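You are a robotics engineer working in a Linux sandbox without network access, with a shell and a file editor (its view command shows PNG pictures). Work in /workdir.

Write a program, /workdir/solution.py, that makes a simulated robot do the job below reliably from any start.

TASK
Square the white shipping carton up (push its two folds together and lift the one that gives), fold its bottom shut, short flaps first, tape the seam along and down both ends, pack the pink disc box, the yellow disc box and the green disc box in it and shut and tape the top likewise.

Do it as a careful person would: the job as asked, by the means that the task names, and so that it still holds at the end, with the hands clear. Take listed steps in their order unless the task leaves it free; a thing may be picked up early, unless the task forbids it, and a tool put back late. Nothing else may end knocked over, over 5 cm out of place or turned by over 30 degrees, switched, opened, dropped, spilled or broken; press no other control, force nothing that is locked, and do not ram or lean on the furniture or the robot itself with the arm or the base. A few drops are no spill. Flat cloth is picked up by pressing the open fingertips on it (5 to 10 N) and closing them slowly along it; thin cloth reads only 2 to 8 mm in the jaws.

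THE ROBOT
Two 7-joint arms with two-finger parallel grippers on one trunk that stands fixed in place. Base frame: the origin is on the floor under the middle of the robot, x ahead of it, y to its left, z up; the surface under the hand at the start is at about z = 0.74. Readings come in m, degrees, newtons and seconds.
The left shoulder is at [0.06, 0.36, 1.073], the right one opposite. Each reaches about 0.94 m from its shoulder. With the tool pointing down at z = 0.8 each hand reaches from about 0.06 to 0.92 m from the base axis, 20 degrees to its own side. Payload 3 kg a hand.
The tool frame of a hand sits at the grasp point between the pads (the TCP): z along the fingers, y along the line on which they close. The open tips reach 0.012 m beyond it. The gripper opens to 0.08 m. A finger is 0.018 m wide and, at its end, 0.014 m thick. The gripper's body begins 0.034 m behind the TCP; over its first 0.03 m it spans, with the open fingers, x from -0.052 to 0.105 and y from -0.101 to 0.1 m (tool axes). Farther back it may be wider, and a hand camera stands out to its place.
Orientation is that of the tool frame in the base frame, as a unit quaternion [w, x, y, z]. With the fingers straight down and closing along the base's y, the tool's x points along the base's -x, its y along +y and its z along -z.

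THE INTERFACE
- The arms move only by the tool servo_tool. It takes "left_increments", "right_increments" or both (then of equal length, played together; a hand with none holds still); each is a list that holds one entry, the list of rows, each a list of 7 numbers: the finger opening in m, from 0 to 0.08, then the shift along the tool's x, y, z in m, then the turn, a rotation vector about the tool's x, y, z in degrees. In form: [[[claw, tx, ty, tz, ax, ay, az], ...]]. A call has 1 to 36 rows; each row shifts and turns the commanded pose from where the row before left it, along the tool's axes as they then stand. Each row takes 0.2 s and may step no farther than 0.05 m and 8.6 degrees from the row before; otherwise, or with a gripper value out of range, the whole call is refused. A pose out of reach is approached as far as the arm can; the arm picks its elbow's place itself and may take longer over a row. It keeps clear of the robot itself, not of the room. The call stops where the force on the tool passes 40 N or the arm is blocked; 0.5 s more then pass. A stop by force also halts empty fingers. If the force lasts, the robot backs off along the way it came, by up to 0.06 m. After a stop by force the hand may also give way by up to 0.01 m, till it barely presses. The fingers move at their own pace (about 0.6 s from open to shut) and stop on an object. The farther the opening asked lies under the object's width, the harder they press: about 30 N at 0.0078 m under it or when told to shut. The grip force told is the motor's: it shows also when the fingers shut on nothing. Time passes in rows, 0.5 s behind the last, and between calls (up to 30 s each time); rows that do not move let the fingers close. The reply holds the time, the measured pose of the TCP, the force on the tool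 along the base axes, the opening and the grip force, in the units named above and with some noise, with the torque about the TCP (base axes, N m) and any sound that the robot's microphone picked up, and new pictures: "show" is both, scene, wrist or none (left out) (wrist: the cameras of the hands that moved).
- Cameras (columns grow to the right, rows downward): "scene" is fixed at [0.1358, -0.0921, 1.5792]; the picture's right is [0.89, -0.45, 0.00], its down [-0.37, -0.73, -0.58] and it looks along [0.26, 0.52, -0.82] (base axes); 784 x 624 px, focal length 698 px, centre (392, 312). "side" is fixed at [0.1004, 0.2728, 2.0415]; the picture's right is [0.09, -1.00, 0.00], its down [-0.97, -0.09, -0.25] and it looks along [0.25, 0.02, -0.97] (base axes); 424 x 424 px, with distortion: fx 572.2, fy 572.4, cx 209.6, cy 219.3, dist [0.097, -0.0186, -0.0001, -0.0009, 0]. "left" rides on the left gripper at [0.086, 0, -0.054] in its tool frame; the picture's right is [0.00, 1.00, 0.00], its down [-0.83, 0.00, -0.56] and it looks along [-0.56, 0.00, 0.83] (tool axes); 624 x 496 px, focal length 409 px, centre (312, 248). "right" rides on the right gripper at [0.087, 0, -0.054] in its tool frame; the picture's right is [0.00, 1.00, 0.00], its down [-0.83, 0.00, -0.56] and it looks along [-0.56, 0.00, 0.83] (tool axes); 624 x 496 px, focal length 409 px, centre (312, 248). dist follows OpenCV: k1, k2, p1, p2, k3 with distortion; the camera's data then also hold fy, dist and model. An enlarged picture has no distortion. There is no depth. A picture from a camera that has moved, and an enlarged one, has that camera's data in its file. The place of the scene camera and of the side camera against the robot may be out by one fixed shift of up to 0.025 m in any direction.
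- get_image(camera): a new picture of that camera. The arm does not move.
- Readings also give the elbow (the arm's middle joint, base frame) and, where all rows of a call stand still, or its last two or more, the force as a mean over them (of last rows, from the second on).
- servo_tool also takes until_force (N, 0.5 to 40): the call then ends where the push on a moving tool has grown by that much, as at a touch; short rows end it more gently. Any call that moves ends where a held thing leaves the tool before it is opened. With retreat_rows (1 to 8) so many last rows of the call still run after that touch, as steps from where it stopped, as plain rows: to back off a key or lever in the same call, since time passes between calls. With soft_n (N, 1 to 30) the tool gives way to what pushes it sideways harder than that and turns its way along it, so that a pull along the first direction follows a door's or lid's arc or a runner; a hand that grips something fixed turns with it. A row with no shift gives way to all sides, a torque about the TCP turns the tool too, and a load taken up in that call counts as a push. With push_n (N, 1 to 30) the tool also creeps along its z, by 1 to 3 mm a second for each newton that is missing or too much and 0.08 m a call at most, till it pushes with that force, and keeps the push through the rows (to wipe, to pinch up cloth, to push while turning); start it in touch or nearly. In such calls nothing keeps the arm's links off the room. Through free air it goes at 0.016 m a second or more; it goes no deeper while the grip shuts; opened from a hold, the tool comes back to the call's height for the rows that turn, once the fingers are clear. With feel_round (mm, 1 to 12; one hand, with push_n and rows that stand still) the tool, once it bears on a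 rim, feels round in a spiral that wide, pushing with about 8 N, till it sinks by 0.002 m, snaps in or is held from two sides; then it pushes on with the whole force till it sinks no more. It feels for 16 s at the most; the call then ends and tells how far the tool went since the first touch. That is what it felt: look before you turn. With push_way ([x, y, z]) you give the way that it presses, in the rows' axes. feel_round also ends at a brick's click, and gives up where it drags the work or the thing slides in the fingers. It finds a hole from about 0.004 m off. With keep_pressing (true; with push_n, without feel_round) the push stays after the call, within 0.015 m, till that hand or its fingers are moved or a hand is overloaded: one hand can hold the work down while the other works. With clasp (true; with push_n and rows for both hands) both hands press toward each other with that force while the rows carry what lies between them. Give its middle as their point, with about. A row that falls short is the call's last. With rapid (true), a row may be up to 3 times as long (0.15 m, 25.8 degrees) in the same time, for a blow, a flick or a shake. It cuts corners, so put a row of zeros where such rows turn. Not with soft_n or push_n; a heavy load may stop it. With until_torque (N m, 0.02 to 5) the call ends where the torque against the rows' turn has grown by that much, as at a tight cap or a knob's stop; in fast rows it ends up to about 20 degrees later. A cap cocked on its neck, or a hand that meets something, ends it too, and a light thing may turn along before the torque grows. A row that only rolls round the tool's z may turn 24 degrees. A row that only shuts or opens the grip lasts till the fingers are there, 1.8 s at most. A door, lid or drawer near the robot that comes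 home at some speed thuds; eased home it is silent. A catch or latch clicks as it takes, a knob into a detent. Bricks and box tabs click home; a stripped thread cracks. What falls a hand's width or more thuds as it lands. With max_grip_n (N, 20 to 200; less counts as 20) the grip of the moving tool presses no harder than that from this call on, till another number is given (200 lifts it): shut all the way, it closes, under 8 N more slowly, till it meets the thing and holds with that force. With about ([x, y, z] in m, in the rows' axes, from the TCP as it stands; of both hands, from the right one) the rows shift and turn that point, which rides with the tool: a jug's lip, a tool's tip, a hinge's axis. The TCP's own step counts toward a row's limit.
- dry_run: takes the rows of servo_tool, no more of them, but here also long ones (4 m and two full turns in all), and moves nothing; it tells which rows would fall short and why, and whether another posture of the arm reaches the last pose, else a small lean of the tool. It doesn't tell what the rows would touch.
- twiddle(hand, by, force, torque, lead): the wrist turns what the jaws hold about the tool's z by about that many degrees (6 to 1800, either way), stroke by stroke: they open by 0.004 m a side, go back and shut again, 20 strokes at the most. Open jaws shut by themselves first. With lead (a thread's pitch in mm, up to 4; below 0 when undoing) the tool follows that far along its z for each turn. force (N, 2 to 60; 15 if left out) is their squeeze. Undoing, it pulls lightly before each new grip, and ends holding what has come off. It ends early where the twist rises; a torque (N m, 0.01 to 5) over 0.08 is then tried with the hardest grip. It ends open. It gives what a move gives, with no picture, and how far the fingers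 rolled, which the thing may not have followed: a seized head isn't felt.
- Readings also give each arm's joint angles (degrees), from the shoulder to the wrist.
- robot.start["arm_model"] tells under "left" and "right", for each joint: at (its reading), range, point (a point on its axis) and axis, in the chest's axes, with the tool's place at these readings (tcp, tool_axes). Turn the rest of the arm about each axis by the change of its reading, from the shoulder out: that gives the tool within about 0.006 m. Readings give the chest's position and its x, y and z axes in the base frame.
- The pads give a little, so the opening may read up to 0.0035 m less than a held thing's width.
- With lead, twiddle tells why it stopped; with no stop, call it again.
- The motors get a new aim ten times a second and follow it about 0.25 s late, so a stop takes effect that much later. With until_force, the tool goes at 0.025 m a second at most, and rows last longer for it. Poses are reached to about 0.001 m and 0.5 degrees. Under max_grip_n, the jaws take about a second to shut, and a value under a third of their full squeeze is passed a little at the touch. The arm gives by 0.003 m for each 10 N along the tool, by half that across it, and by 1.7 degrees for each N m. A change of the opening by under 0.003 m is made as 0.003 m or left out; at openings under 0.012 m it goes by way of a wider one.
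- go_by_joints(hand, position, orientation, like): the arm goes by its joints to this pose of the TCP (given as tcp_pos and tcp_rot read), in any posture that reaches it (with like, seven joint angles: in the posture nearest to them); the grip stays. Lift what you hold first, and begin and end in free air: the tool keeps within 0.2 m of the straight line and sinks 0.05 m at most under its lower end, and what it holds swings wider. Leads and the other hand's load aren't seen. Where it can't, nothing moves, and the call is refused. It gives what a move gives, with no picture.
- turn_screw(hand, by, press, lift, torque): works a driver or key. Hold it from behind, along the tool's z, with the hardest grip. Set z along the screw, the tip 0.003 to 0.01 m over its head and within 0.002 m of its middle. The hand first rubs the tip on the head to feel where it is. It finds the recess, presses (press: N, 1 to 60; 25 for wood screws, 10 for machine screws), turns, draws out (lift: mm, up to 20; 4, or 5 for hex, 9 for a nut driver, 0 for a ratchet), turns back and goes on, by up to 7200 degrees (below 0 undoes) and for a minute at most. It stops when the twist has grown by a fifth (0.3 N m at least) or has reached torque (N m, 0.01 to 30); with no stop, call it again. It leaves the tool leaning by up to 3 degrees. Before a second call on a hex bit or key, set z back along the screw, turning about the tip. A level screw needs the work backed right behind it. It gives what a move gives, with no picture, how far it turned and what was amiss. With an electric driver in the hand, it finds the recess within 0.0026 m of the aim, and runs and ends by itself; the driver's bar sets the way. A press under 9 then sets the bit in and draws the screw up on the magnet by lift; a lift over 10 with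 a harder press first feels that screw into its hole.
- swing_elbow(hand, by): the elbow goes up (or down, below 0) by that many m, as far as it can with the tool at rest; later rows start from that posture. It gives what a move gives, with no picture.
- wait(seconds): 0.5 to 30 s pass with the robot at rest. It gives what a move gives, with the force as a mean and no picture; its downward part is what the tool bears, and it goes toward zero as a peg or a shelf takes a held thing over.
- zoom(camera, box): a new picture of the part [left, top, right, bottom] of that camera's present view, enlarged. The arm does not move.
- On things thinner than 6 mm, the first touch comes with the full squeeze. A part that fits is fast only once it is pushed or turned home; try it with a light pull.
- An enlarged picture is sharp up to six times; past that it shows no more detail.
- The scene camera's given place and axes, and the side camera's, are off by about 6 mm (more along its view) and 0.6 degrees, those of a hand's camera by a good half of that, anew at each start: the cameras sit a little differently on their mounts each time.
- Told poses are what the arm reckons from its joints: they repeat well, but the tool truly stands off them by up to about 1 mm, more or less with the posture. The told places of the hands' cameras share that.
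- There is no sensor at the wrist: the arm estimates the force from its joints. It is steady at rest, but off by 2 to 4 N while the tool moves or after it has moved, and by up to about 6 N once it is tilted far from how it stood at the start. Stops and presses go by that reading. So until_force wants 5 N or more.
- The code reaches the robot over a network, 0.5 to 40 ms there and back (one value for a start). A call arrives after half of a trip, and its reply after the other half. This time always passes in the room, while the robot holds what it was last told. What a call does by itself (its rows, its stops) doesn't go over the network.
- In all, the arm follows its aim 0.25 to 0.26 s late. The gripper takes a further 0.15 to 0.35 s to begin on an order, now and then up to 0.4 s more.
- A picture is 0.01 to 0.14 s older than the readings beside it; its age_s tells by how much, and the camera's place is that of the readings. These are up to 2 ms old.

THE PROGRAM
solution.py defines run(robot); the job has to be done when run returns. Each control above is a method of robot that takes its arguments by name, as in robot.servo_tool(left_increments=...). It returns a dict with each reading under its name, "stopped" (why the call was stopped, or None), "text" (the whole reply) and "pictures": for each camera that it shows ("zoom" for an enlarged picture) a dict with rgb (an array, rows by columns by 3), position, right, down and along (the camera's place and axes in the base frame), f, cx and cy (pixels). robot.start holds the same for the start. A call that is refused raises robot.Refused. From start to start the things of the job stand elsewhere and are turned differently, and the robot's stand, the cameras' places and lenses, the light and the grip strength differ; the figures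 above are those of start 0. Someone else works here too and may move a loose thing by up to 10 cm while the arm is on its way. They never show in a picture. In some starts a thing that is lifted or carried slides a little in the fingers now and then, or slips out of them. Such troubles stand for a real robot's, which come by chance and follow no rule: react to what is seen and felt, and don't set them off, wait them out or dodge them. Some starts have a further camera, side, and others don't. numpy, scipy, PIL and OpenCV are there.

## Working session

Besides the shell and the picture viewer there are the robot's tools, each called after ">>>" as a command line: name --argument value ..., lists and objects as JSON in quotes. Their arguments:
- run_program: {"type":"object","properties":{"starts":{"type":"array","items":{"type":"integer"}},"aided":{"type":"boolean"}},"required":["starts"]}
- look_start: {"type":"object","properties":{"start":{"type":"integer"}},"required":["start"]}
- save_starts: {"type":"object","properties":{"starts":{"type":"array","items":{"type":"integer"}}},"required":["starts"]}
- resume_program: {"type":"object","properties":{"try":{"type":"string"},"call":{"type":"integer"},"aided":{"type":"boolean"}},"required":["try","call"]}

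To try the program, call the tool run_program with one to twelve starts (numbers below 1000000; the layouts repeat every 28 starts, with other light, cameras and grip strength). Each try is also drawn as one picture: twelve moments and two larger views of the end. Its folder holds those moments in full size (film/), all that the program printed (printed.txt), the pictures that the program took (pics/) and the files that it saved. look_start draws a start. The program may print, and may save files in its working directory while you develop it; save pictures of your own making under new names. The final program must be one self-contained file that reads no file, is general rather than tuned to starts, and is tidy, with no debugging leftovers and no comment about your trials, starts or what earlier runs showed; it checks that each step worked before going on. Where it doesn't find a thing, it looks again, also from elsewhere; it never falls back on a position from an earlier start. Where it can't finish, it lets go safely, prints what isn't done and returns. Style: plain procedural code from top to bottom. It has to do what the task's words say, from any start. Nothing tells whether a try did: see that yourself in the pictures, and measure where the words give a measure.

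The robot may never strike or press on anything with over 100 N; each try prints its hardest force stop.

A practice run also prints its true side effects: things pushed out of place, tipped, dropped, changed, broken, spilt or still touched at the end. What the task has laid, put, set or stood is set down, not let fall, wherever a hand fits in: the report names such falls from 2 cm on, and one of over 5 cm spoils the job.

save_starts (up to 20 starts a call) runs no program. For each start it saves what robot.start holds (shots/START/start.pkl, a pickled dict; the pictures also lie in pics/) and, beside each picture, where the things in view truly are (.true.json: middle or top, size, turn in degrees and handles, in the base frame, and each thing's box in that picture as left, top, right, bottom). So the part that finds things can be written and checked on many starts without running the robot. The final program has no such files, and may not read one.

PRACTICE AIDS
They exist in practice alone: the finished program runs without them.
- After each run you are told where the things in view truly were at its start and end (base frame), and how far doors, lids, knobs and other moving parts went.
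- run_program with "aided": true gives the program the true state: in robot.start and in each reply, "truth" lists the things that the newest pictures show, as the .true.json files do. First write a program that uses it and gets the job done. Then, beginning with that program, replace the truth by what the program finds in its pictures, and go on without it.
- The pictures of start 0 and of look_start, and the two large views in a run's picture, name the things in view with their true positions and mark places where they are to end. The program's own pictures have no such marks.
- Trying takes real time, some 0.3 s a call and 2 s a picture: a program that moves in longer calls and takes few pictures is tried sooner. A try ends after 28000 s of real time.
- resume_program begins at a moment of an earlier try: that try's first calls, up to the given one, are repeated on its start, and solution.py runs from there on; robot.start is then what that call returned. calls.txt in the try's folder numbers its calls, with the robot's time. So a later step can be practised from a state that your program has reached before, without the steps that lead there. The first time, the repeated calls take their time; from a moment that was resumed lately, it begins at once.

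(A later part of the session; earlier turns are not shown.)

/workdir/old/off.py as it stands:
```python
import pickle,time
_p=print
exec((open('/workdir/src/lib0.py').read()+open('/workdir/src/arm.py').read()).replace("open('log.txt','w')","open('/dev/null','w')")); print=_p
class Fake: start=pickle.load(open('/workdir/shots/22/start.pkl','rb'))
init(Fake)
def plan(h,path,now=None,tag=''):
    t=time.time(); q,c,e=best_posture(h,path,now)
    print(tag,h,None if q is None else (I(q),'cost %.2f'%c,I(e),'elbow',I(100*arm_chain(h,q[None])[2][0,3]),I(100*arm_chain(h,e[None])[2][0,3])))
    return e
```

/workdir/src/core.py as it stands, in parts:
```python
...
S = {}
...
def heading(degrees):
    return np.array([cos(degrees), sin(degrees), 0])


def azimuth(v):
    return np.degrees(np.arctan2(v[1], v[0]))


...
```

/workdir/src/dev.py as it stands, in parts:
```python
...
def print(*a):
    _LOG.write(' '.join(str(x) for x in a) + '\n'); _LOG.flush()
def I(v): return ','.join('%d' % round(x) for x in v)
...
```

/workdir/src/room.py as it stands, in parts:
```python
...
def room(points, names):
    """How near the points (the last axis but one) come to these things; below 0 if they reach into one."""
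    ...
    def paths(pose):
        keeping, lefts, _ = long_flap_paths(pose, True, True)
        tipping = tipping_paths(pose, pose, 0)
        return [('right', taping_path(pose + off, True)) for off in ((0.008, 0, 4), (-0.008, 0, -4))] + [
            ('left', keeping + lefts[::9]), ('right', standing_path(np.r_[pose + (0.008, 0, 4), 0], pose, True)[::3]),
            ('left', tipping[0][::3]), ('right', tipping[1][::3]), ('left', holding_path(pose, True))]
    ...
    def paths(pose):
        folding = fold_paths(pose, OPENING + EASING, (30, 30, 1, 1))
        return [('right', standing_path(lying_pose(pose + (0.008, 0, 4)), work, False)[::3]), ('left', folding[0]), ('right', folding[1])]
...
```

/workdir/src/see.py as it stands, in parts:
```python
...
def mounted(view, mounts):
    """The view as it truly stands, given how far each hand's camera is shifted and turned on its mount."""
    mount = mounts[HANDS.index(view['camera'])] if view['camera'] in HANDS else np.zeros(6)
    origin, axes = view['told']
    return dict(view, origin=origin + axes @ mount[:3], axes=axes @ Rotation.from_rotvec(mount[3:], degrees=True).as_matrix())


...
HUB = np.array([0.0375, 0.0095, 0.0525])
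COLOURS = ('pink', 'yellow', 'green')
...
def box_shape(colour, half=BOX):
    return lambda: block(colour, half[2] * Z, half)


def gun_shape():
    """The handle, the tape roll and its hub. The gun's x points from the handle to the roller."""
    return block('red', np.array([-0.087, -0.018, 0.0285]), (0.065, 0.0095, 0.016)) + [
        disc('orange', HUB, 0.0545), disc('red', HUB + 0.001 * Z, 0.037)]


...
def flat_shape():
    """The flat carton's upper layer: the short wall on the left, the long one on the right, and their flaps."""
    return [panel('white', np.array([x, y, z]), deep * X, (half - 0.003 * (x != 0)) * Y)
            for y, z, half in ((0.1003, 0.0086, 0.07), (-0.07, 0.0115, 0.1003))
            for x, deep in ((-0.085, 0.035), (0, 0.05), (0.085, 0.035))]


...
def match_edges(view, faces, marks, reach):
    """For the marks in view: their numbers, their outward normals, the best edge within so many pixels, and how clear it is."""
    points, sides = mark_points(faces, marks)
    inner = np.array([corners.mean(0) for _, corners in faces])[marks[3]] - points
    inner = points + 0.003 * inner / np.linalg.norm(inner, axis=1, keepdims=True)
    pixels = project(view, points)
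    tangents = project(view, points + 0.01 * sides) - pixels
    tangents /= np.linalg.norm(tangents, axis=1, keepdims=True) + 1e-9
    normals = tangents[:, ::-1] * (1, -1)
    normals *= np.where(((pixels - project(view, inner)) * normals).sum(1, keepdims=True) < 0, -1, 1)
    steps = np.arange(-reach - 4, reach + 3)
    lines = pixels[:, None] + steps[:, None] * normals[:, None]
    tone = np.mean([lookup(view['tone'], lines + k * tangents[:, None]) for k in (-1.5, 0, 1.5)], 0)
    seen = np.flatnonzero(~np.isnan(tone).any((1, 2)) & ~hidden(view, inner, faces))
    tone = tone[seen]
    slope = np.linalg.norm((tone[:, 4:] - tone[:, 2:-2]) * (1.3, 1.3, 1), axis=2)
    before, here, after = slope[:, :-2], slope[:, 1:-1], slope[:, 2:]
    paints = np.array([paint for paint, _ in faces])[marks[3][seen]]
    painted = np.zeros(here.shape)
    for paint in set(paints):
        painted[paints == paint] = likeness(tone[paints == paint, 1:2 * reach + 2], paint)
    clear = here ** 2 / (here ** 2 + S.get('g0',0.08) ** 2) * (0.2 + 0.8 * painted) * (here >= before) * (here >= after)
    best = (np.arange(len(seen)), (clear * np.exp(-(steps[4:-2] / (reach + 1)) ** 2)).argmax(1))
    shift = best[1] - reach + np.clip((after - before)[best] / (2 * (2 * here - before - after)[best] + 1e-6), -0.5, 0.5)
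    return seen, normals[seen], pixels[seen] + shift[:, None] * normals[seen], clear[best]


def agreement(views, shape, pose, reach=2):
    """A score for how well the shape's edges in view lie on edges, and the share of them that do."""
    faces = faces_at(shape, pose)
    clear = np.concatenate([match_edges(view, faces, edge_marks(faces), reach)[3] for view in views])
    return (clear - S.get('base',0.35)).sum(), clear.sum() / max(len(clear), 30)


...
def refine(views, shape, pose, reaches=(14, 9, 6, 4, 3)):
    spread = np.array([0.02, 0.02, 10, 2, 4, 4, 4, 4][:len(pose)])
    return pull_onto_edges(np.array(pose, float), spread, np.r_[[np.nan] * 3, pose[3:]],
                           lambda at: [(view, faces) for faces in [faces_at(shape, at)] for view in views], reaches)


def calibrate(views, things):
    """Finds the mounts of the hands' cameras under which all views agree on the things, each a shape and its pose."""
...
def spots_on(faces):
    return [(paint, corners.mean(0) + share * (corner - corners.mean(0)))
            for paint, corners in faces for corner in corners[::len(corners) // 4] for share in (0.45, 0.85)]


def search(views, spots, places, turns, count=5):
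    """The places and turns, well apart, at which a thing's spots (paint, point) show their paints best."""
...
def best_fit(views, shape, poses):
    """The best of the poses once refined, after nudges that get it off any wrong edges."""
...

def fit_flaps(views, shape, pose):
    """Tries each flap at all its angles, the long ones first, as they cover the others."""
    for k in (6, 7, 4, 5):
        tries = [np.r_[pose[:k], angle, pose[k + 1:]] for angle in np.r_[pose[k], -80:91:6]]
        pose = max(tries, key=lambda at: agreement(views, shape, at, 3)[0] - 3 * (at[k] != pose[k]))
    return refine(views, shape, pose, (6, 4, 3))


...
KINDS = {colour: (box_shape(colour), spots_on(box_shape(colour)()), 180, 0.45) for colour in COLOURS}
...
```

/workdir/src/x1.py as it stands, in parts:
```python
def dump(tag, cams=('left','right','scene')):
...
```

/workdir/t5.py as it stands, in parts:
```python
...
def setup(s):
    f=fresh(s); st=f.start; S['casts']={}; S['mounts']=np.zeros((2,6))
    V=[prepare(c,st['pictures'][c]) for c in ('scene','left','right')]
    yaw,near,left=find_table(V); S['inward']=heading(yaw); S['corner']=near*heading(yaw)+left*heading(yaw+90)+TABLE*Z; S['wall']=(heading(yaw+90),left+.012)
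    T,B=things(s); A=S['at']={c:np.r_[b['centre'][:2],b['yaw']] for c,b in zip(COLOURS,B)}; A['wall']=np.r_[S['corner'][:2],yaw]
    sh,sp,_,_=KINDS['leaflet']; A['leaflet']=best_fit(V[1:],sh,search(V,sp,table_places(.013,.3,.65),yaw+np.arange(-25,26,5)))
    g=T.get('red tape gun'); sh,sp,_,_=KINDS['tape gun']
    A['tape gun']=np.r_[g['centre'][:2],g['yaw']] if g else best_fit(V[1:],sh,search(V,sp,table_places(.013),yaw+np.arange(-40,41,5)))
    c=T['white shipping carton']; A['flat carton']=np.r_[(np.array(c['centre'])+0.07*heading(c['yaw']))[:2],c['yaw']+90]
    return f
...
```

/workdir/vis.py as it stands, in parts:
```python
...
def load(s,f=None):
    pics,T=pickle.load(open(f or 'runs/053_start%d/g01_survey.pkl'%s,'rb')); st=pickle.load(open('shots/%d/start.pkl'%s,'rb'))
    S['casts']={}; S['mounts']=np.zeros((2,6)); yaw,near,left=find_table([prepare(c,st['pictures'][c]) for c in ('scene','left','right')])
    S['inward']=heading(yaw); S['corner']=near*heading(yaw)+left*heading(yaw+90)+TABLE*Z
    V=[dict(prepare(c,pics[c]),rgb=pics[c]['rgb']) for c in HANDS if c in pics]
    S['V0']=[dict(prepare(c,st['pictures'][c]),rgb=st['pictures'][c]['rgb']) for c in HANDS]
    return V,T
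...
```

```bash
cd /workdir; cat src/job.py; cat src/dev.py src/x1.py src/truth.py
```

```text
# ---------------------------------------------------------------- squaring the carton up and turning it over

LENGTH, WIDTH, FLAP = 0.1015, 0.0715, 0.07


def smooth(keys, steps):
    """The rows of keys, with so many put between them that no column changes by more than its step."""
    keys, rows = np.array(keys, float), []
    for a, b in zip(keys, keys[1:]):
        count = max(1, int(np.ceil((np.abs(b - a) / steps).max())))
        rows += [a + (b - a) * (i + 1) / count for i in range(count)]
    return [keys[0]] + rows


def fold_poses(apex, across, opened, lean, squeeze, shift):
    """Both hands on the folds, the sleeve opened and its front wall leaning by so many degrees on the edge that stays down."""
    apex = apex - shift * across
    left = apex - (0.2 * cos(lean) - squeeze / 2) * across + (0.2 * sin(lean) + 0.004) * Z
    right = apex + (0.14 * cos(opened - lean) - squeeze / 2) * across + (0.14 * sin(opened - lean) + 0.003) * Z
    return (tip_at(left, frame(leaning(across, max(0, opened - lean - 22)), across), 0.04, (0.009, 0, 0.0085)),
            tip_at(right, frame(leaning(-across, max(0, lean - 48)), across), 0.04, (-0.009, 0, 0.005)))


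def square_up(middle, across):
    """Pushes the folds together and lifts them, well past square, as the card springs back. Leaves it on a short wall."""
    apex, steps = middle + 0.03 * across, (4, 3, 0.0033, 0.01)
    up = smooth([(2, 0, -0.02, 0), (2, 0, 0.02, 0), (6, 0, 0.026, 0), (12, 0, 0.022, 0), (20, 0, 0.016, 0), (45, 25, 0.01, 0),
                 (90, 53, 0.004, 0.02), (128, 68, 0.003, 0.04)], steps)
    down = smooth([(128, 68, 0.003, 0.04), (105, 72, 0.002, 0.1), (85, 72, 0, 0.12), (72, 70, -0.004, 0.12)], steps)
    (left_up, right_up), (left_down, right_down) = (zip(*(fold_poses(apex, across, *key) for key in keys)) for keys in (up, down))
    wide = [raised(pose, 0.012) for pose in fold_poses(apex, across, 2, 0, -0.024, 0)]
    reach_both(([wide[0], *left_up[::5]], [wide[1], *right_up[::5]]))
    move(*wide, step=0.02)
    work(left_up[0], right_up[0], step=0.004)
    work(list(left_up), list(right_up), hold=2)
    pause(30)
    pause(15)
    work(list(left_down), list(right_down))
    work(shifted('left', 0.03 * Z - 0.03 * across), shifted('right', 0.03 * Z + 0.02 * across), step=0.006)
    park('right', 'left')


def stand_up(middle, mouth, skew, place, ahead, reach_down):
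    """Pinches a long flap of the lying carton and stands the carton up at the place, with this end on top."""
    right = np.cross(Z, mouth)
    up = rot(-mouth, -skew) @ Z
    lying = np.column_stack([mouth, np.cross(up, mouth), up])
    pinch = middle + 0.0715 * right + 0.062 * up + (0.05 + FLAP - 0.018) * mouth
    grip = frame(-mouth * cos(25) - up * sin(25), up)
    standing = np.column_stack([Z, np.cross(ahead, Z), ahead])
    turn = turn_between(lying, standing)

    def carried(share, height):
        R = lying @ Rotation.from_rotvec(turn * share, degrees=True).as_matrix() @ lying.T
        centre = middle + (place - middle) * share
        centre[2] = TABLE + height
        return centre + R @ (pinch - middle), R @ grip, 0.0

    path = [carried(0, 0.135)] + [carried(s, h) for s, h in ((0.2, 0.17), (0.4, 0.18), (0.6, 0.18), (0.8, 0.17), (1, 0.15))]
    path.append(carried(1, reach_down))
    before = pinch + 0.05 * mouth, grip, 0.06
    reach('right', [before, (pinch, grip, 0.06)] + path)
    move(right=before)
    work(right=(pinch, grip, 0.06), step=0.01)
    set_jaws('right', 0.0)
    work(right=path, step=0.008, turn=4, hold=2)
    set_jaws('right', 0.04)
    work(right=shifted('right', 0.05 * Z), step=0.01)
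    park('right')


# ---------------------------------------------------------------- folding the flaps

def short_flap_pose(rim, inward, angle):
    """Shut fingers behind a short flap that is folded so far. The hand is turned so that its camera misses the long flap."""
    aside = np.cross(inward, Z)
    axes = rot(aside, 15 + 15 * np.clip(angle / 90, 0, 1)) @ frame(-Z, aside * cos(24) - inward * sin(24))
    flap, behind = sin(angle) * inward + cos(angle) * Z, sin(angle) * Z - cos(angle) * inward
    return tip_at(rim - LENGTH * inward - 0.0035 * Z + 0.05 * flap + 0.016 * behind + 0.01 * aside, axes, 0.0, (0, 0, 0.003))


def fold_short_flaps(rim, ahead, deepest):
    """Folds both at once, so that the carton stays where it is, and holds them past level till the creases have set."""
    far, near = ([short_flap_pose(rim, inward, angle) for angle in range(-20, deepest + 1, 5)] for inward in (-ahead, ahead))
    left, right = (near, far) if reach_both((far[::5], near[::5]), (near[::5], far[::5])) else (far, near)
    move(left[0], right[0], step=0.02)
    work(left, right)
    note('shorts','left','right'); snap('shorts','side')
    pause(20)
    work(left[:8:-1], right[:8:-1])
    park('right', 'left')


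LONG_FLAP_WAY = [(-0.03, 0.069), (0.002, 0.069), (0.014, 0.061), (0.026, 0.05), (0.038, 0.035), (0.046, 0.022), (0.048, 0.0085)]
SPREAD_FLAP_WAY = [(-0.09, 0.032), (-0.055, 0.032), (-0.035, 0.048), (-0.016, 0.062)]


def long_flap_pose(rim, inward, reach_in, height):
    return tip_at(rim + (reach_in - WIDTH) * inward + height * Z, frame(leaning(inward, 45), -inward), 0.08)


def fold_long_flaps(rim, ahead, spread):
    """The left hand keeps the short flaps down till the right long flap lies on them, and then folds the left one."""
    left = np.cross(Z, ahead)
    keeping = tip_at(rim + 0.038 * left - 0.006 * Z, frame(-Z, left), 0.08)
    way = (SPREAD_FLAP_WAY if spread else LONG_FLAP_WAY[:1]) + LONG_FLAP_WAY[1:]
    lefts, rights = ([long_flap_pose(rim, inward, *at) for at in way] for inward in (-left, left))
    crossing = [raised(keeping, 0.1), long_flap_pose(rim, -left, way[0][0], 0.11)]
    reach_both(([keeping] * 2 + crossing + [lefts[0], lefts[-1]], rights[:1] + rights[-1:] * 5))
    move(raised(keeping, 0.056), rights[0], step=0.02)
    work(left=keeping, step=0.006, hold=2)
    note('keep','left'); snap('keep','side')
    work(right=rights, step=0.005)
    note('A','left','right'); snap('A','side')
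    work(left=crossing + lefts[:1], step=0.02)
    work(left=lefts, step=0.005)
    work(raised(lefts[-1], -0.0035), raised(rights[-1], -0.0035), hold=2)
    note('B','left','right'); snap('B','side')
    pause(20)
    work(lefts[:-7:-1], rights[:-7:-1], step=0.01)
    work(shifted('left', 0.02 * (left + Z)), shifted('right', 0.02 * (Z - left)), step=0.01)
    park('right', 'left')


# ---------------------------------------------------------------- taping

ROLLER = np.array([0.141, -0.0505, 0.0])
GRIP = np.array([-0.035, -0.0185, 0.002]), frame(leaning(X, 12), -X)


def hand_on_gun(middle, axes, opening=0.0):
    return middle + axes @ GRIP[0], axes @ GRIP[1], opening


def rolling(rim, travel, way, height, lean):
    """The hand pose that puts the roller's axle so far along the seam and over it, with the gun leaning on by so many degrees."""
    side = np.cross(Z, travel)
    axes = rot(side, lean) @ np.column_stack([-Z, -travel, side])
    return hand_on_gun(rim + way * travel + height * Z - axes @ ROLLER, axes)


def holding_path(top, ahead):
    """The left hand presses astride the seam at its near end, and later, out of the gun's way, beside the tape."""
    left = np.cross(Z, ahead)
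    near = tip_at(top - 0.075 * ahead - 0.004 * Z, frame(-Z, -ahead), 0.045)
    side = tip_at(top + 0.03 * ahead + 0.052 * left - 0.004 * Z, frame(leaning(-left, 40), left), 0.05, (0.009, 0, 0.012))
    return [near, raised(near, 0.06), (near[0] + 0.08 * Z + 0.17 * left + 0.02 * ahead, near[1], 0.05),
            (side[0] + 0.08 * Z + 0.08 * left,) + side[1:], raised(side, 0.02), side]


FAR_WALL, NEAR_WALL, DOWN = -0.1095, 0.1115, -0.06


def seam_lean(way):
    """The gun leans back a little while the left hand is ahead of it, and then on, to get down the near end."""
    return np.interp(way, (-0.1, 0, 0.1), (-8, -18, 36))


def roll_through(top, travel, *keys):
    S['heard'] = []
    work(right=[rolling(top, travel, *key) for key in keys], step=0.004, turn=3, hold=3)
    if not 0.018 < jaws('right') < 0.026:
        raise Snag('the tape gun does not sit in the hand')
    print('   %s' % I(np.array(keys[-1]) * [1e3, 1e3, 1]), 'F', I(force('right')), 'g %.1f' % (jaws('right') * 1000), S['heard'])


def bear_on_wall(top, travel, way, height, lean):
    """Brings the roller in toward an end wall till it bears on it. Gives how far along the seam it then is."""
    inward = -np.sign(way)
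    roll_through(top, travel, (way, height, lean))
    free = force('right')
    for _ in range(16):
        way += 0.0015 * inward
        roll_through(top, travel, (way, height, lean))
        if (free - force('right')) @ travel * inward > 3.2:
            return way
    raise Snag('the roller does not meet the wall')


def run_tape(top, ahead, holding):
    """Up the far end, along the seam and down the near end, where tipping the gun back cuts the tape."""
    travel = -ahead
    move(right=[rolling(top, travel, -0.13, 0.03, -8), rolling(top, travel, -0.126, DOWN, -8)], step=0.01)
    free = force('right')[2]
    top = top + (bear_on_wall(top, travel, -0.122, DOWN, -8) - FAR_WALL) * travel
    roll_through(top, travel, (FAR_WALL, -0.003, -8))
    roll_through(top, travel, *[(-0.1 + (FAR_WALL + 0.1) * cos(b), 0.0125 * sin(b) - 0.003, -8) for b in (30, 60, 90)])
    height = 0.0095
    for way in (-0.085, -0.06, -0.03, 0, 0.03, 0.06, 0.1):
        roll_through(top, travel, (way, height, seam_lean(way)))
        height += np.clip(0.0002 * (force('right')[2] - free - 8), -0.001, 0.002)
        if way == 0:
            work(left=holding[1:5], step=0.02)
            work(left=holding[5], step=0.004, hold=2)
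    roll_through(top, travel, (0.108, height - 0.001, 40), (0.116, 0.006, 45), (0.124, 0.003, 50))
    way = bear_on_wall(top, travel, 0.124, -0.008, 56)
    roll_through(top, travel, (way - 0.001, -0.012, 56), (way - 0.001, DOWN, 56))
    for lean in range(48, 19, -4):
        roll_through(top, travel, (way, DOWN, lean))
        if 'snap' in S['heard']:
            break
    else:
        raise Snag('the tape is not cut')
    work(right=[rolling(top, travel, 0.14, DOWN + 0.008, lean), rolling(top, travel, 0.15, 0.06, lean)], step=0.012)


def tape_seam(top, ahead, gun, home):
    travel, right = -ahead, np.cross(ahead, Z)
    holding = holding_path(top, ahead)
    grasp = hand_on_gun(*gun, 0.07)
    lifted = raised(hand_on_gun(*gun), 0.27)
    beside = rolling(top + 0.15 * right, travel, -0.13, 0.03, -8)
    way = [rolling(top, travel, *key) for key in [(-0.13, -0.05, -8), (-0.1, 0.01, -8)] + [(0, 0.01, -18)] * 6
           + [(0.1, 0.01, 36), (0.12, -0.01, 56), (0.115, DOWN, 56), (0.115, DOWN, 30)]]
    reach_both((holding[:1] * 5 + holding + holding[-1:] * 4, [grasp, lifted, beside] + way))
    move(left=raised(holding[0], 0.06))
    work(left=holding[0], step=0.005, hold=2)
    move(right=raised(grasp, 0.05))
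    move(right=grasp, step=0.01)
    if not 0.019 < set_jaws('right', 0.0) < 0.025:
        raise Snag('the tape gun is not in the hand')
    work(right=raised(S['right'], 0.02), step=0.005)
    work(right=lifted, step=0.012)
    move(right=beside, step=0.02, turn=4)
    run_tape(top, ahead, holding)
    work(left=raised(holding[-1], 0.06), step=0.01)
    work(right=rolling(top + 0.2 * right, travel, 0.1, 0.06, 30), step=0.02, turn=4)
    down = hand_on_gun(*home)
    move(right=raised(down, 0.25), step=0.02, turn=4)
    note('over', 'right', q=True)
    move(right=raised(down, 0.015), step=0.012)
    servo(right=raised(down, -0.004), step=0.003, until_force=6)
    note('down', 'right')
    set_jaws('right', 0.07)
    work(right=shifted('right', 0.06 * Z), step=0.01)
    park('right', 'left')


# ---------------------------------------------------------------- turning it over and packing

def clasp_pose(middle, axes, inward, press):
    """The edge of the lower pad on a long wall, as only the pads grip card; the upper finger is over the shut end.
    The axes are the carton's: ahead, left and up while it stands."""
    wrist = axes @ [-cos(50), 0, sin(50)]
    R = frame(inward * cos(33) - wrist * sin(33), np.cross(wrist, axes[:, 1]))
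    point = middle + axes @ [-0.015, 0, 0.022] + (press - WIDTH - 0.0015) * inward
    return tip_at(point, R, 0.08, (0, -0.04 * np.sign(R[:, 1] @ wrist), 0.012))


def tip_over(rim, ahead, place):
    """Takes the carton between both hands and lays it on its far end, with its mouth toward the robot. Gives its middle."""
    left, standing = np.cross(Z, ahead), rim - 0.05 * Z

    def clasped(tilt, lift, press):
        middle = standing + (place - standing) * tilt / 90
        middle[2] = TABLE + (0.05 + FLAP) * cos(tilt) + (LENGTH + 0.0015) * sin(tilt) + lift
        return [clasp_pose(middle, rot(left, tilt) @ np.column_stack([ahead, left, Z]), way, press) for way in (-left, left)]

    def carry(press):
        keys = [(tilt, 0.006) for tilt in range(0, 91, 10)] + [(90, -0.001)]
        return [list(path) for path in zip(*(clasped(tilt, lift, press) for tilt, lift in keys))]

    reach_both([[first] + path[::3] for first, path in zip(clasped(0, 0, -0.025), carry(0))])
    move(*clasped(0, 0, -0.025), step=0.02)
    work(*clasped(0, 0, -0.008), step=0.008, hold=3)
    free = force('left') - force('right')
    for press in np.arange(0.002, 0.012, 0.0015):
        work(*clasped(0, 0, press), step=0.004, hold=3)
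        note('press %.4f' % press, 'left', 'right')
        if (force('left') - force('right') - free) @ left > 22:
            break
    else:
        raise Snag('the carton is not between the hands')
    for k in range(0, 12, 3):
        work(*[p[k:k + 3] for p in carry(press)], step=0.006, turn=3, hold=2)
        note('carry', 'left', 'right'); snap('carry', 'side')
    work(*clasped(90, 0, -0.025), step=0.006)
    park('right', 'left')
    return place + (LENGTH + 0.0015) * Z


SPREAD_WAY = [(-0.017, 0.052), (0, 0.051), (0.02, 0.045), (0.035, 0.031), (0.045, 0.01), (0.045, -0.014)]
BOX_HEIGHT, FLOOR = 0.076, 0.0062
BOX_SLOTS = [(1, 0.029), (1, -0.029), (-1, 0)]


def spread_long_flaps(rim, ahead):
    """Bends both long flaps outward, so that the hand can go down to the rim between them."""
    left = np.cross(Z, ahead)
    paths = [[tip_at(rim + (WIDTH + out) * way + height * Z, frame(leaning(-way, 15), way), 0.0) for out, height in SPREAD_WAY]
             for way in (left, -left)]
    reach_both([path[::5] for path in paths])
    move(*(raised(path[0], 0.03) for path in paths), step=0.02)
    work(*paths, step=0.006, hold=10)
    note('spread', 'left', 'right'); snap('spread')
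    work(*([path[k] for k in (4, 3)] + [raised(path[3], 0.06)] for path in paths), step=0.01)
    park('right', 'left')


def pack_box(middle, along_box, rim, ahead, slot):
    """Takes a box by its faces, a little off its middle, and stands it in the carton with the hand's camera inside the flaps."""
    end, aside = slot
    axes = frame(-Z, -end * ahead)
    inside = rim + 0.036 * end * ahead + aside * np.cross(Z, ahead)
    inside[2] = TABLE + FLOOR + BOX_HEIGHT - 0.005
    put = inside, axes, 0.0
    choices = []
    for way in (along_box, -along_box):
        grasp = np.array([*(middle + 0.012 * way)[:2], TABLE + BOX_HEIGHT - 0.005]), frame(-Z, way), 0.056
        path = [grasp, raised(grasp, 0.2), raised(put, 0.2), put]
        choices += [(ways[0][0], ways, grasp) for ways in [plan('left', path, other_arm('left'))] if ways]
    print('   ranks', [round(c[0], 1) for c in choices])
    rank, ways, grasp = min(choices, key=lambda choice: choice[0])
    rise('left')
    travel('left', above(grasp), ways)
    move(left=raised(grasp, 0.04))
    work(left=grasp, step=0.008)
    print('   grip', set_jaws('left', 0.0))
    work(left=raised(S['left'], 0.2), step=0.015)
    move(left=[raised(put, 0.2), raised(put, 0.11)], step=0.02, turn=6, hold=3)
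    note('over', 'left', q=True)
    for z in (0.05, 0.03, 0.015, 0.005, 0.0):
        work(left=raised(put, z), step=0.008, hold=3); note('z %.3f' % z, 'left')
    snap('in')
    set_jaws('left', 0.037)
    work(left=raised(S['left'], 0.11), step=0.01)


import pickle, time, builtins
_LOG = open('log.txt', 'w')
def print(*a):
    _LOG.write(' '.join(str(x) for x in a) + '\n'); _LOG.flush()
def I(v): return ','.join('%d' % round(x) for x in v)
KNOWN = ('time_s', 'left_', 'right_', 'chest', 'left joints allow', 'right joints allow', 'stops so far', 'hardest press', 'force stops')
def trace(hands):
    r = S['reply']; S['calls'] = S.get('calls', 0) + 1
    for l in r['text'].split('\n'):
        if l and not l.startswith(KNOWN) and not (l.startswith('heard') and S.get('quiet')): print('     !! t=%.1f' % r['time_s'], l[:130])
def trace_plan(hand, rank, byj, track):
    off = np.abs(track[0] - joints(hand)).max()
    if S.get('plans', 1) and (rank > 1.5 or off > 10 or S.get('plans') == 2 and rank > 0.6): print('   reach', hand, 'rank %.1f' % rank, 'J' if byj else 's', I(track[0]), '->', I(track[-1]), '| now ' + I(joints(hand)) if off > 10 else '')
def note(tag, *hands, q=False):
    r = S['reply']; s = '[%s] t=%.1f' % (tag, r['time_s'])
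    for h in hands:
        s += ' | %s p=%s e=%s F=%s' % (h[0].upper(), I(measured(h)[0] * 1000), I((measured(h)[0] - S[h][0]) * 1000), I(force(h)))
        if S[h][2] < 0.005: s += ' g=%.1f' % (jaws(h) * 1000)
        if q: s += ' q=%s' % I(joints(h))
    print(s)
def save(name, pic):
    cv2.imwrite(name + '.png', pic['rgb'][:, :, ::-1]); pickle.dump(pic, open(name + '.pkl', 'wb'))
def truth(r):
    T = {}
    for t in r.get('truth') or []:
        n = t['name'].replace('white shipping carton', 'C').strip()
        if n == 'disc box': T.setdefault('boxes', []).append(t)
        else: T[n] = t
    return T
def brief(T):
    s = ''
    for k, t in T.items():
        if k != 'boxes' and 'now' in t and abs(t['now']) > 1.5 and k not in ('C back wall',) and not (k == 'C left wall' and 'C right wall' in T): s += ' %s=%.0f' % (''.join(w[0] for w in k.split()[1:]), t['now'])
    for k in S.get('watch', ('C',)):
        for t in (T.get(k, []) if k == 'boxes' else [T[k]] if k in T else []):
            s += ' | %s %s yaw %d tilt %s' % (k[:3], I(np.array(t.get('centre', t.get('top'))) * 1000), t.get('yaw'), t.get('tilt'))
    return s
def snap(tag='', cam='side', keep=True):
    r = S['robot'].get_image(camera=cam); T = truth(r); S['n'] = S.get('n', 0) + 1
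    if keep: save('s%02d_%s' % (S['n'], tag), r['pictures'][cam])
    print('   <%s>' % tag + brief(T))
    return T
def zoomP(cam, P, half, tag):
    c = S.setdefault('cams', {}).get(cam) or S['robot'].get_image(camera=cam)['pictures'][cam]; S['cams'][cam] = c
    d = np.array(P) - c['position']; u = c['cx'] + c['f'] * (d @ c['right']) / (d @ c['along']); v = c['cy'] + c['f'] * (d @ c['down']) / (d @ c['along'])
    r = S['robot'].zoom(camera=cam, box=[max(0, int(u - half)), max(0, int(v - half)), int(u + half), int(v + half)]); S['n'] = S.get('n', 0) + 1
    save('s%02d_%s' % (S['n'], tag), r['pictures']['zoom'])
def resume(robot, start=22):
    s0 = pickle.load(open('/workdir/shots/%d/start.pkl' % start, 'rb'))
    for k in ('arm_model', 'chest position'): robot.start.setdefault(k, s0[k])
    begin(robot)
    for h in HANDS:
        if robot.start[h + '_finger_force'] > 10: S[h] = S[h][:2] + (0.0,)
def dump(tag, cams=('left','right','scene')):
    T, pics = {}, {}
    for cam in cams:
        r = S['robot'].get_image(camera=cam); t = truth(r); pics[cam] = r['pictures'][cam]
        boxes = T.get('boxes', [])
        boxes += [b for b in t.get('boxes', []) if not any(np.allclose(b['centre'], c['centre'], atol=0.005) for c in boxes)]
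        T.update(t); T['boxes'] = boxes
    T['q'] = {h: joints(h) for h in HANDS}
    S['g'] = S.get('g', 0) + 1
    if not S.get('offline'): pickle.dump((pics, T), open('g%02d_%s.pkl' % (S['g'], tag), 'wb'))
def run(robot):
    begin(robot)
    yaw,near,left=find_table([prepare(c,robot.start['pictures'][c]) for c in ('scene','left','right')])
    S['ahead']=heading(yaw); S['wall']=(heading(yaw+90),left+0.01)
    S['place']=(near+0.2)*heading(yaw)+(left-0.43)*heading(yaw+90)+TABLE*Z
    try:
        park('right','left'); dump('survey')
    except Snag as e: print('snag',e)


def grab(tag, cams=('left', 'right', 'scene')):
    T, pics = {}, {}
    for cam in cams:
        r = S['robot'].get_image(camera=cam); t = truth(r); pics[cam] = r['pictures'][cam]
        boxes = T.get('boxes', [])
        boxes += [b for b in t.get('boxes', []) if not any(np.allclose(b['centre'], c['centre'], atol=0.005) for c in boxes)]
        T.update(t); T['boxes'] = boxes
    S['g'] = S.get('g', 0) + 1
    if not S.get('offline'):
        pickle.dump((pics, T), open('g%02d_%s.pkl' % (S['g'], tag), 'wb'))
        print('   <%s>' % tag + brief(T))
    return T


def see_standing(tag):
    """rim middle and seam direction"""
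    T = grab(tag)
    if not T.get('C'): return S['place'] + 0.17 * Z, S['ahead']
    front = np.array(T['C']['centre'])
    back = np.array(T['C back wall']['centre']) if 'C back wall' in T else np.array([*(2 * np.array(T['C inside']['top']) - front)[:2], front[2]])
    ahead = heading(T['C']['yaw'])
    for n in ('C front bottom flap', 'C front top flap'):
        if n in T: ahead = unit(np.array(T[n]['axis']) * [1, 1, 0])
    return (front + back) / 2 + 0.05 * Z, ahead * np.sign(ahead @ S['ahead'])


def see_gun():
    T = grab('gun', ('right',)).get('red tape gun') or dict(centre=[0.589, -0.186, 0.769], yaw=10)
    return np.array(T['centre']), rot(Z, T['yaw'])
```

```bash
cd /workdir; cat /tmp/bash_jobs.1000/5d25ae2a5ad3/stdout; cat t6.py vis.py | head -80; cat off.py | head -60
```

```text
import pickle
R=pickle.load(open('v/ranks.pkl','rb'))
xs=sorted({k[0] for k in R})[::-1]; ys=sorted({k[1] for k in R})[::-1]; As=sorted({k[2] for k in R})
names=list(next(iter(R.values())))
for grp in (names[:6],names[6:]):
    print('    '+''.join(n.ljust(len(ys)*(len(As)+1)+2) for n in grp))
    for x in xs: print('%.2f'%x,''.join(' '.join(''.join(str(int(R[x,y,a][n])) if R[x,y,a][n]<10 else '#' for a in As) for y in ys)+' | ' for n in grp))
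import pickle,cv2,numpy as np,time,glob,json
from mont import mont
exec(open('src/core.py').read()); exec(open('src/see.py').read())
S['casts']={}
def I(v): return ','.join('%d' % round(x) for x in v)
from lay import things
def load(s,f=None):
    pics,T=pickle.load(open(f or 'runs/053_start%d/g01_survey.pkl'%s,'rb')); st=pickle.load(open('shots/%d/start.pkl'%s,'rb'))
    S['casts']={}; S['mounts']=np.zeros((2,6)); yaw,near,left=find_table([prepare(c,st['pictures'][c]) for c in ('scene','left','right')])
    S['inward']=heading(yaw); S['corner']=near*heading(yaw)+left*heading(yaw+90)+TABLE*Z
    V=[dict(prepare(c,pics[c]),rgb=pics[c]['rgb']) for c in HANDS if c in pics]
    S['V0']=[dict(prepare(c,st['pictures'][c]),rgb=st['pictures'][c]['rgb']) for c in HANDS]
    return V,T
def draw(V,items,k=1):
    out=[]
    for v in V:
        im=cv2.resize(v['rgb'][:,:,::-1].copy(),None,fx=k,fy=k,interpolation=cv2.INTER_CUBIC)
        for shape,pose in items:
            F=faces_at(shape,pose); m=edge_marks(F); seen,n,px,c=match_edges(v,F,m,2); P=project(v,mark_points(F,m)[0][seen])
            for p,q in zip(P,c): cv2.circle(im,tuple(int(round(x)) for x in ((p+.5)*k-.5)*8),9,(255,0,0) if q>.4 else (0,0,255),-1,cv2.LINE_AA,3)
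        out.append(im[::-1,::-1].copy())
    return out
"""Kinematic stand-in: python3 off.py [start] runs solution.py without physics."""
import pickle,time,sys,numpy as np
from scipy.spatial.transform import Rotation
_p=print
class Refused(Exception): pass
class Fake:
    Refused=Refused
    def __init__(s,g,start):
        s.g=g; s.start=pickle.load(open('/workdir/shots/%d/start.pkl'%start,'rb')); s.t=0; s.n=0; s.offline=True
        s.q={h:np.array(s.start[h+'_joint angles'],float) for h in g['HANDS']}; s.w={h:0.08 for h in s.q}; s.cmd={}; s.watch=None
    def pose(s,h):
        p,R=s.g['arm_chain'](h,s.q[h][None])[:2]; return p[0],Rotation.from_matrix(R[0]).as_matrix()
    def reply(s,text=''):
        s.n+=1; r=dict(stopped=None,text=text,time_s=s.t,pictures={})
        for h in s.q:
            p,R=s.pose(h); x,y,z,w=Rotation.from_matrix(R).as_quat()
            r.update({h+'_tcp_pos':p.tolist(),h+'_tcp_rot':[w,x,y,z],h+'_ft_force':[0,0,0],h+'_torque':[0,0,0],h+'_gripper_width':s.w[h],h+'_joint angles':s.q[h].tolist(),h+'_finger_force':0})
        return r
    def servo_tool(s,left_increments=None,right_increments=None,**k):
        inc={h:v[0] for h,v in (('left',left_increments),('right',right_increments)) if v}
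        for i in range(len(next(iter(inc.values())))):
            for h in inc:
                r=inc[h][i]; assert np.linalg.norm(r[1:4])<=0.05 and np.linalg.norm(r[4:])<=8.6 and 0<=r[0]<=0.08,r
                p,R=s.cmd.get(h) or s.g['S'].get('cmd0',{}).get(h) or (np.array(s.start[h+'_tcp_pos']),Rotation.from_quat(np.roll(s.start[h+'_tcp_rot'],-1)).as_matrix())
                p=p+R@r[1:4]; R=R@Rotation.from_rotvec(r[4:],degrees=True).as_matrix(); s.cmd[h]=(p,R); s.w[h]=r[0]
                s.q[h]=s.g['arm_solve'](h,s.q[h][None],p,R,4)[0][0]
            s.t+=0.2
            if s.watch: s.watch(s)
        s.t+=0.5
        return s.reply()
    def go_by_joints(s,hand,position,orientation,like):
        s.q[hand]=np.array(like); s.cmd[hand]=s.pose(hand); s.t+=4; return s.reply()
    def wait(s,seconds): s.t+=seconds; return s.reply()
    def get_image(s,camera):
        r=s.reply(); r['pictures']={camera:s.start['pictures'][camera]}; return r
    def zoom(s,camera,box):
        r=s.reply(); r['pictures']={'zoom':s.start['pictures'][camera]}; return r
def load(start=22,file='/workdir/solution.py',quiet=False):
    g={}; exec(compile(open(file).read().replace("open('log.txt', 'w')","open('/dev/null','w')"),file,'exec'),g)
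    g['print']=(lambda *a:None) if quiet else _p; g['save']=lambda *a:None; g['snap']=lambda *a,**k:{}; g['note']=lambda *a,**k:None; g['zoomP']=lambda *a:None
    g['S']['offline']=1
    return g,Fake(g,start)
if __name__=='__main__':
    g,f=load(int(sys.argv[1]) if len(sys.argv)>1 else 22); t=time.time(); g['run'](f); print('ok: %d calls, %.0f s, cpu %.1f'%(f.n,f.t,time.time()-t))
```

```bash
cd /workdir; cp src/see.py old/see1.py; python3 - <<'E'
s=open('src/see.py').read()
a=s.index('def fit_flaps'); 
s=s[:a]+'''def fit_flaps(views, shape, pose, flaps):
    """Tries each of these flaps at all its angles."""
    for k in flaps:
        tries = [np.r_[pose[:k], angle, pose[k + 1:]] for angle in np.r_[pose[k], -80:91:6]]
        pose = max(tries, key=lambda at: agreement(views, shape, at, 3)[0] - 3 * (at[k] != pose[k]))
    return refine(views, shape, pose, (6, 4, 3))


def table_places(step, near=0.0, far=0.62):
    a, b = np.meshgrid(np.arange(near, far, step), np.arange(0, 1.0, step))
    return S['corner'] + a.reshape(-1, 1) * S['inward'] - b.reshape(-1, 1) * np.cross(Z, S['inward'])


def wood_at(xs, ys):
    return [('wood', np.array([x, y, 0])) for x in xs for y in ys]


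SHAPES = {colour: box_shape(colour) for colour in COLOURS}
SHAPES.update({'tape gun': gun_shape, 'leaflet': leaflet_shape, 'flat carton': flat_shape})
SPOTS = {colour: spots_on(box_shape(colour)()) for colour in COLOURS}
SPOTS['leaflet'] = [('white', np.array([z / 2, y, z])) for z in (0.015, 0.06) for y in np.linspace(-0.19, 0.19, 7)] \\
    + wood_at([-0.02], np.linspace(-0.2, 0.2, 7)) + wood_at([0.01], [-0.235, 0.235])
SPOTS['flat carton'] = spots_on(flat_shape()) + 2 * wood_at([-0.14, 0.14], [-0.15, -0.05, 0.05, 0.15]) \\
    + 2 * wood_at([-0.1, 0, 0.1], [-0.19, 0.19])
SPOTS['tape gun'] = spots_on(gun_shape()[::6]) + [('orange', HUB + 0.046 * heading(a)) for a in range(0, 360, 45)]


def spot(name, views):
    """The pose at which the views show a thing best, and the share of its edges that they show there."""
    shape, last = SHAPES[name], S['at'].get(name)
    places, turns = table_places(0.013), np.arange(0, 180 if name in COLOURS else 360, 10)
    if name == 'leaflet':
        places, turns = table_places(0.013, 0.3, 0.65), azimuth(S['inward']) + np.arange(-30, 31, 5)
    if name == 'carton':
        places, turns = places[np.linalg.norm(places[:, :2] - last[:2], axis=1) < 0.14], last[2] + np.arange(-40, 41, 10)
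        places = places[room(places[:, None], ['leaflet']) > 0.08]
        poses = [np.r_[pose, last[3:]] for pose in search(views, spots_on(shape(*last[3:])), places, turns, 6)]
    else:
        poses = search(views, SPOTS[name], places, turns, 6)
    pose = best_fit(views, shape, poses + [last] * (last is not None))
    return pose, agreement(views, shape, pose)[1]
'''
s=s.replace("S.get('g0',0.08)","0.08").replace("S.get('base',0.35)","0.35")
open('src/see.py','w').write(s)
E
cat > t7.py <<'E'
import os; os.environ['OMP_NUM_THREADS']='1'
from vis import *
exec(open('src/paths.py').read()); exec(open('src/room.py').read())
import sys
for s in [int(a) for a in sys.argv[1:]]:
    V,T=load(s); S['at']={}; t=time.time()
    R={n:spot(n,V) for n in SHAPES}
    names=[n for n in R if R[n][1]>0.3]
    P=calibrate(V+S['V0'],[(SHAPES[n],R[n][0]) for n in names]); V=[mounted(v,S['mounts']) for v in V]
    S['at']=dict(zip(names,P))
    R2={n:spot(n,V) for n in SHAPES}
    print(s,' '.join('%s %.2f>%.2f'%(n[:4],R[n][1],R2[n][1]) for n in R),'%.0fs'%(time.time()-t))
E
python3 t7.py 6 7; cat /tmp/bash_jobs.1000/5d25ae2a5ad3/stdout
```

```text
6 pink 0.67>0.74 yell 0.64>0.70 gree 0.82>0.81 tape 0.81>0.87 leaf 0.83>0.88 flat 0.64>0.65 6s
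7 pink 0.65>0.73 yell 0.52>0.70 gree 0.66>0.66 tape 0.58>0.78 leaf 0.61>0.93 flat 0.38>0.63 6s
```

```bash
cd /workdir; kill -- -$(cat /tmp/bash_jobs.1000/5d25ae2a5ad3/pid); sleep 1; python3 - <<'E'
s=open('t5.py').read()
s=s.replace("""    sh,sp,_,_=KINDS['leaflet']; A['leaflet']=best_fit(V[1:],sh,search(V,sp,table_places(.013,.3,.65),yaw+np.arange(-25,26,5)))""","""    sh,sp=SHAPES['leaflet'],SPOTS['leaflet']; A['leaflet']=best_fit(V[1:],sh,search(V,sp,table_places(.013,.3,.65),yaw+np.arange(-25,26,5)))""")
s=s.replace("sh,sp,_,_=KINDS['tape gun']","sh,sp=SHAPES['tape gun'],SPOTS['tape gun']")
open('t5.py','w').write(s)
E
cat > t8.py <<'E'
from t5 import *
def j(s):
    setup(s); return dict(S['at']),S['inward'],S['corner']
if __name__=='__main__':
    with Pool(2) as P: R=P.map(j,range(28),1)
    pickle.dump(R,open('v/layouts.pkl','wb'))
    K=[1e3,1e3,1]
    for s,(A,i,c) in enumerate(R):
        print(s,'tab',I([c@i*1e3,c@np.cross(Z,i)*1e3,azimuth(i)]),'|',' '.join('%s %s'%(n[:2],I(A[n]*K)) for n in ('leaflet','tape gun','flat carton')+COLOURS))
E
time python3 t8.py
```

```text
0 tab 225,630,0 | le 628,248,3 ta 470,-81,-4 fl 454,189,10 pi 413,495,-157 ye 524,452,118 gr 592,554,82
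1 tab 407,599,-1 | le 834,294,-10 ta 688,-159,-5 fl 623,165,-9 pi 470,375,111 ye 609,514,-98 gr 548,405,112
2 tab 428,537,0 | le 899,149,-10 ta 659,-159,31 fl 555,97,2 pi 604,334,118 ye 476,361,31 gr 737,425,119
3 tab 327,530,2 | le 710,219,-6 ta 520,-198,3 fl 500,120,-38 pi 402,461,150 ye 524,417,-158 gr 633,428,103
4 tab 360,600,0 | le 816,172,1 ta 589,-136,10 fl 564,152,-75 pi 506,516,111 ye 417,399,-114 gr 689,491,152
5 tab 324,646,-1 | le 766,300,16 ta 615,-109,6 fl 487,236,32 pi 440,490,-171 ye 562,467,-57 gr 529,583,-122
6 tab 381,601,1 | le 772,291,-6 ta 626,-115,23 fl 584,241,82 pi 685,446,-130 ye 575,428,-130 gr 475,501,-166
7 tab 265,585,0 | le 685,249,6 ta 619,-191,36 fl 492,137,-21 pi 455,417,-142 ye 604,479,47 gr 446,505,14
8 tab 512,643,-44 | le 816,-478,-49 ta 492,-641,-49 fl 626,-347,-42 pi 757,-81,158 ye 874,-200,93 gr 912,-94,-53
9 tab 365,585,0 | le 678,102,31 ta 611,-92,2 fl 608,153,-59 pi 486,357,166 ye 608,516,-154 gr 692,419,119
10 tab 420,540,0 | le 775,110,-31 ta 616,-162,17 fl 707,96,-18 pi 528,449,-24 ye 520,247,-56 gr 635,448,-62
11 tab 340,520,2 | le 827,192,0 ta 523,-144,17 fl 583,142,-39 pi 403,439,133 ye 470,312,47 gr 679,365,43
12 tab 413,545,0 | le 884,74,2 ta 630,-136,5 fl 709,120,3 pi 534,450,178 ye 732,378,-105 gr 643,363,-45
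13 tab 290,540,0 | le 798,256,-2 ta 560,-207,-10 fl 511,117,-5 pi 561,360,152 ye 510,474,35 gr 720,268,-90
14 tab 379,570,2 | le 809,271,-5 ta 615,-102,-2 fl 585,134,26 pi 476,435,-168 ye 597,514,-165 gr 699,489,118
15 tab 301,557,-2 | le 807,154,2 ta 561,-201,11 fl 617,107,1 pi 368,404,-144 ye 529,370,-178 gr 673,362,105
16 tab 405,555,0 | le 888,307,-18 ta 745,-212,5 fl 615,75,1 pi 677,457,-19 ye 486,396,99 gr 634,346,15
17 tab 379,568,2 | le 836,106,13 ta 573,-141,-6 fl 563,188,12 pi 474,536,153 ye 683,506,26 gr 577,438,83
18 tab 331,531,2 | le 808,162,0 ta 654,-230,30 fl 477,84,1 pi 496,437,177 ye 681,275,54 gr 627,382,134
19 tab 366,588,1 | le 697,179,23 ta 611,-105,31 fl 672,201,2 pi 423,410,-77 ye 602,495,-4 gr 714,440,-45
20 tab 370,580,0 | le 823,100,-10 ta 565,-99,9 fl 609,154,-16 pi 623,484,180 ye 600,391,64 gr 497,466,-161
21 tab 323,526,2 | le 792,81,10 ta 560,-163,9 fl 469,167,5 pi 412,399,88 ye 660,369,168 gr 569,447,-41
22 tab 376,535,1 | le 817,131,0 ta 589,-186,10 fl 570,120,0 pi 439,422,115 ye 542,429,42 gr 754,370,150
23 tab 427,530,0 | le 897,197,1 ta 780,-207,-8 fl 551,100,4 pi 558,343,23 ye 670,312,-9 gr 651,428,120
24 tab 419,539,0 | le 955,116,4 ta 673,-150,15 fl 640,106,-10 pi 513,357,130 ye 726,368,114 gr 638,392,-73
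25 tab 513,613,-44 | le 882,-446,-30 ta 435,-573,-38 fl 720,-366,-30 pi 811,-24,73 ye 766,-110,147 gr 906,-153,-31
26 tab 360,580,0 | le 796,183,0 ta 572,-144,-10 fl 610,152,4 pi 444,431,-98 ye 570,458,123 gr 720,446,-85
27 tab 265,605,0 | le 690,242,-3 ta 557,-180,3 fl 516,286,-11 pi 356,470,-9 ye 326,401,-27 gr 486,531,-111
real	0m6.637s
user	0m12.080s
sys	0m0.328s
```

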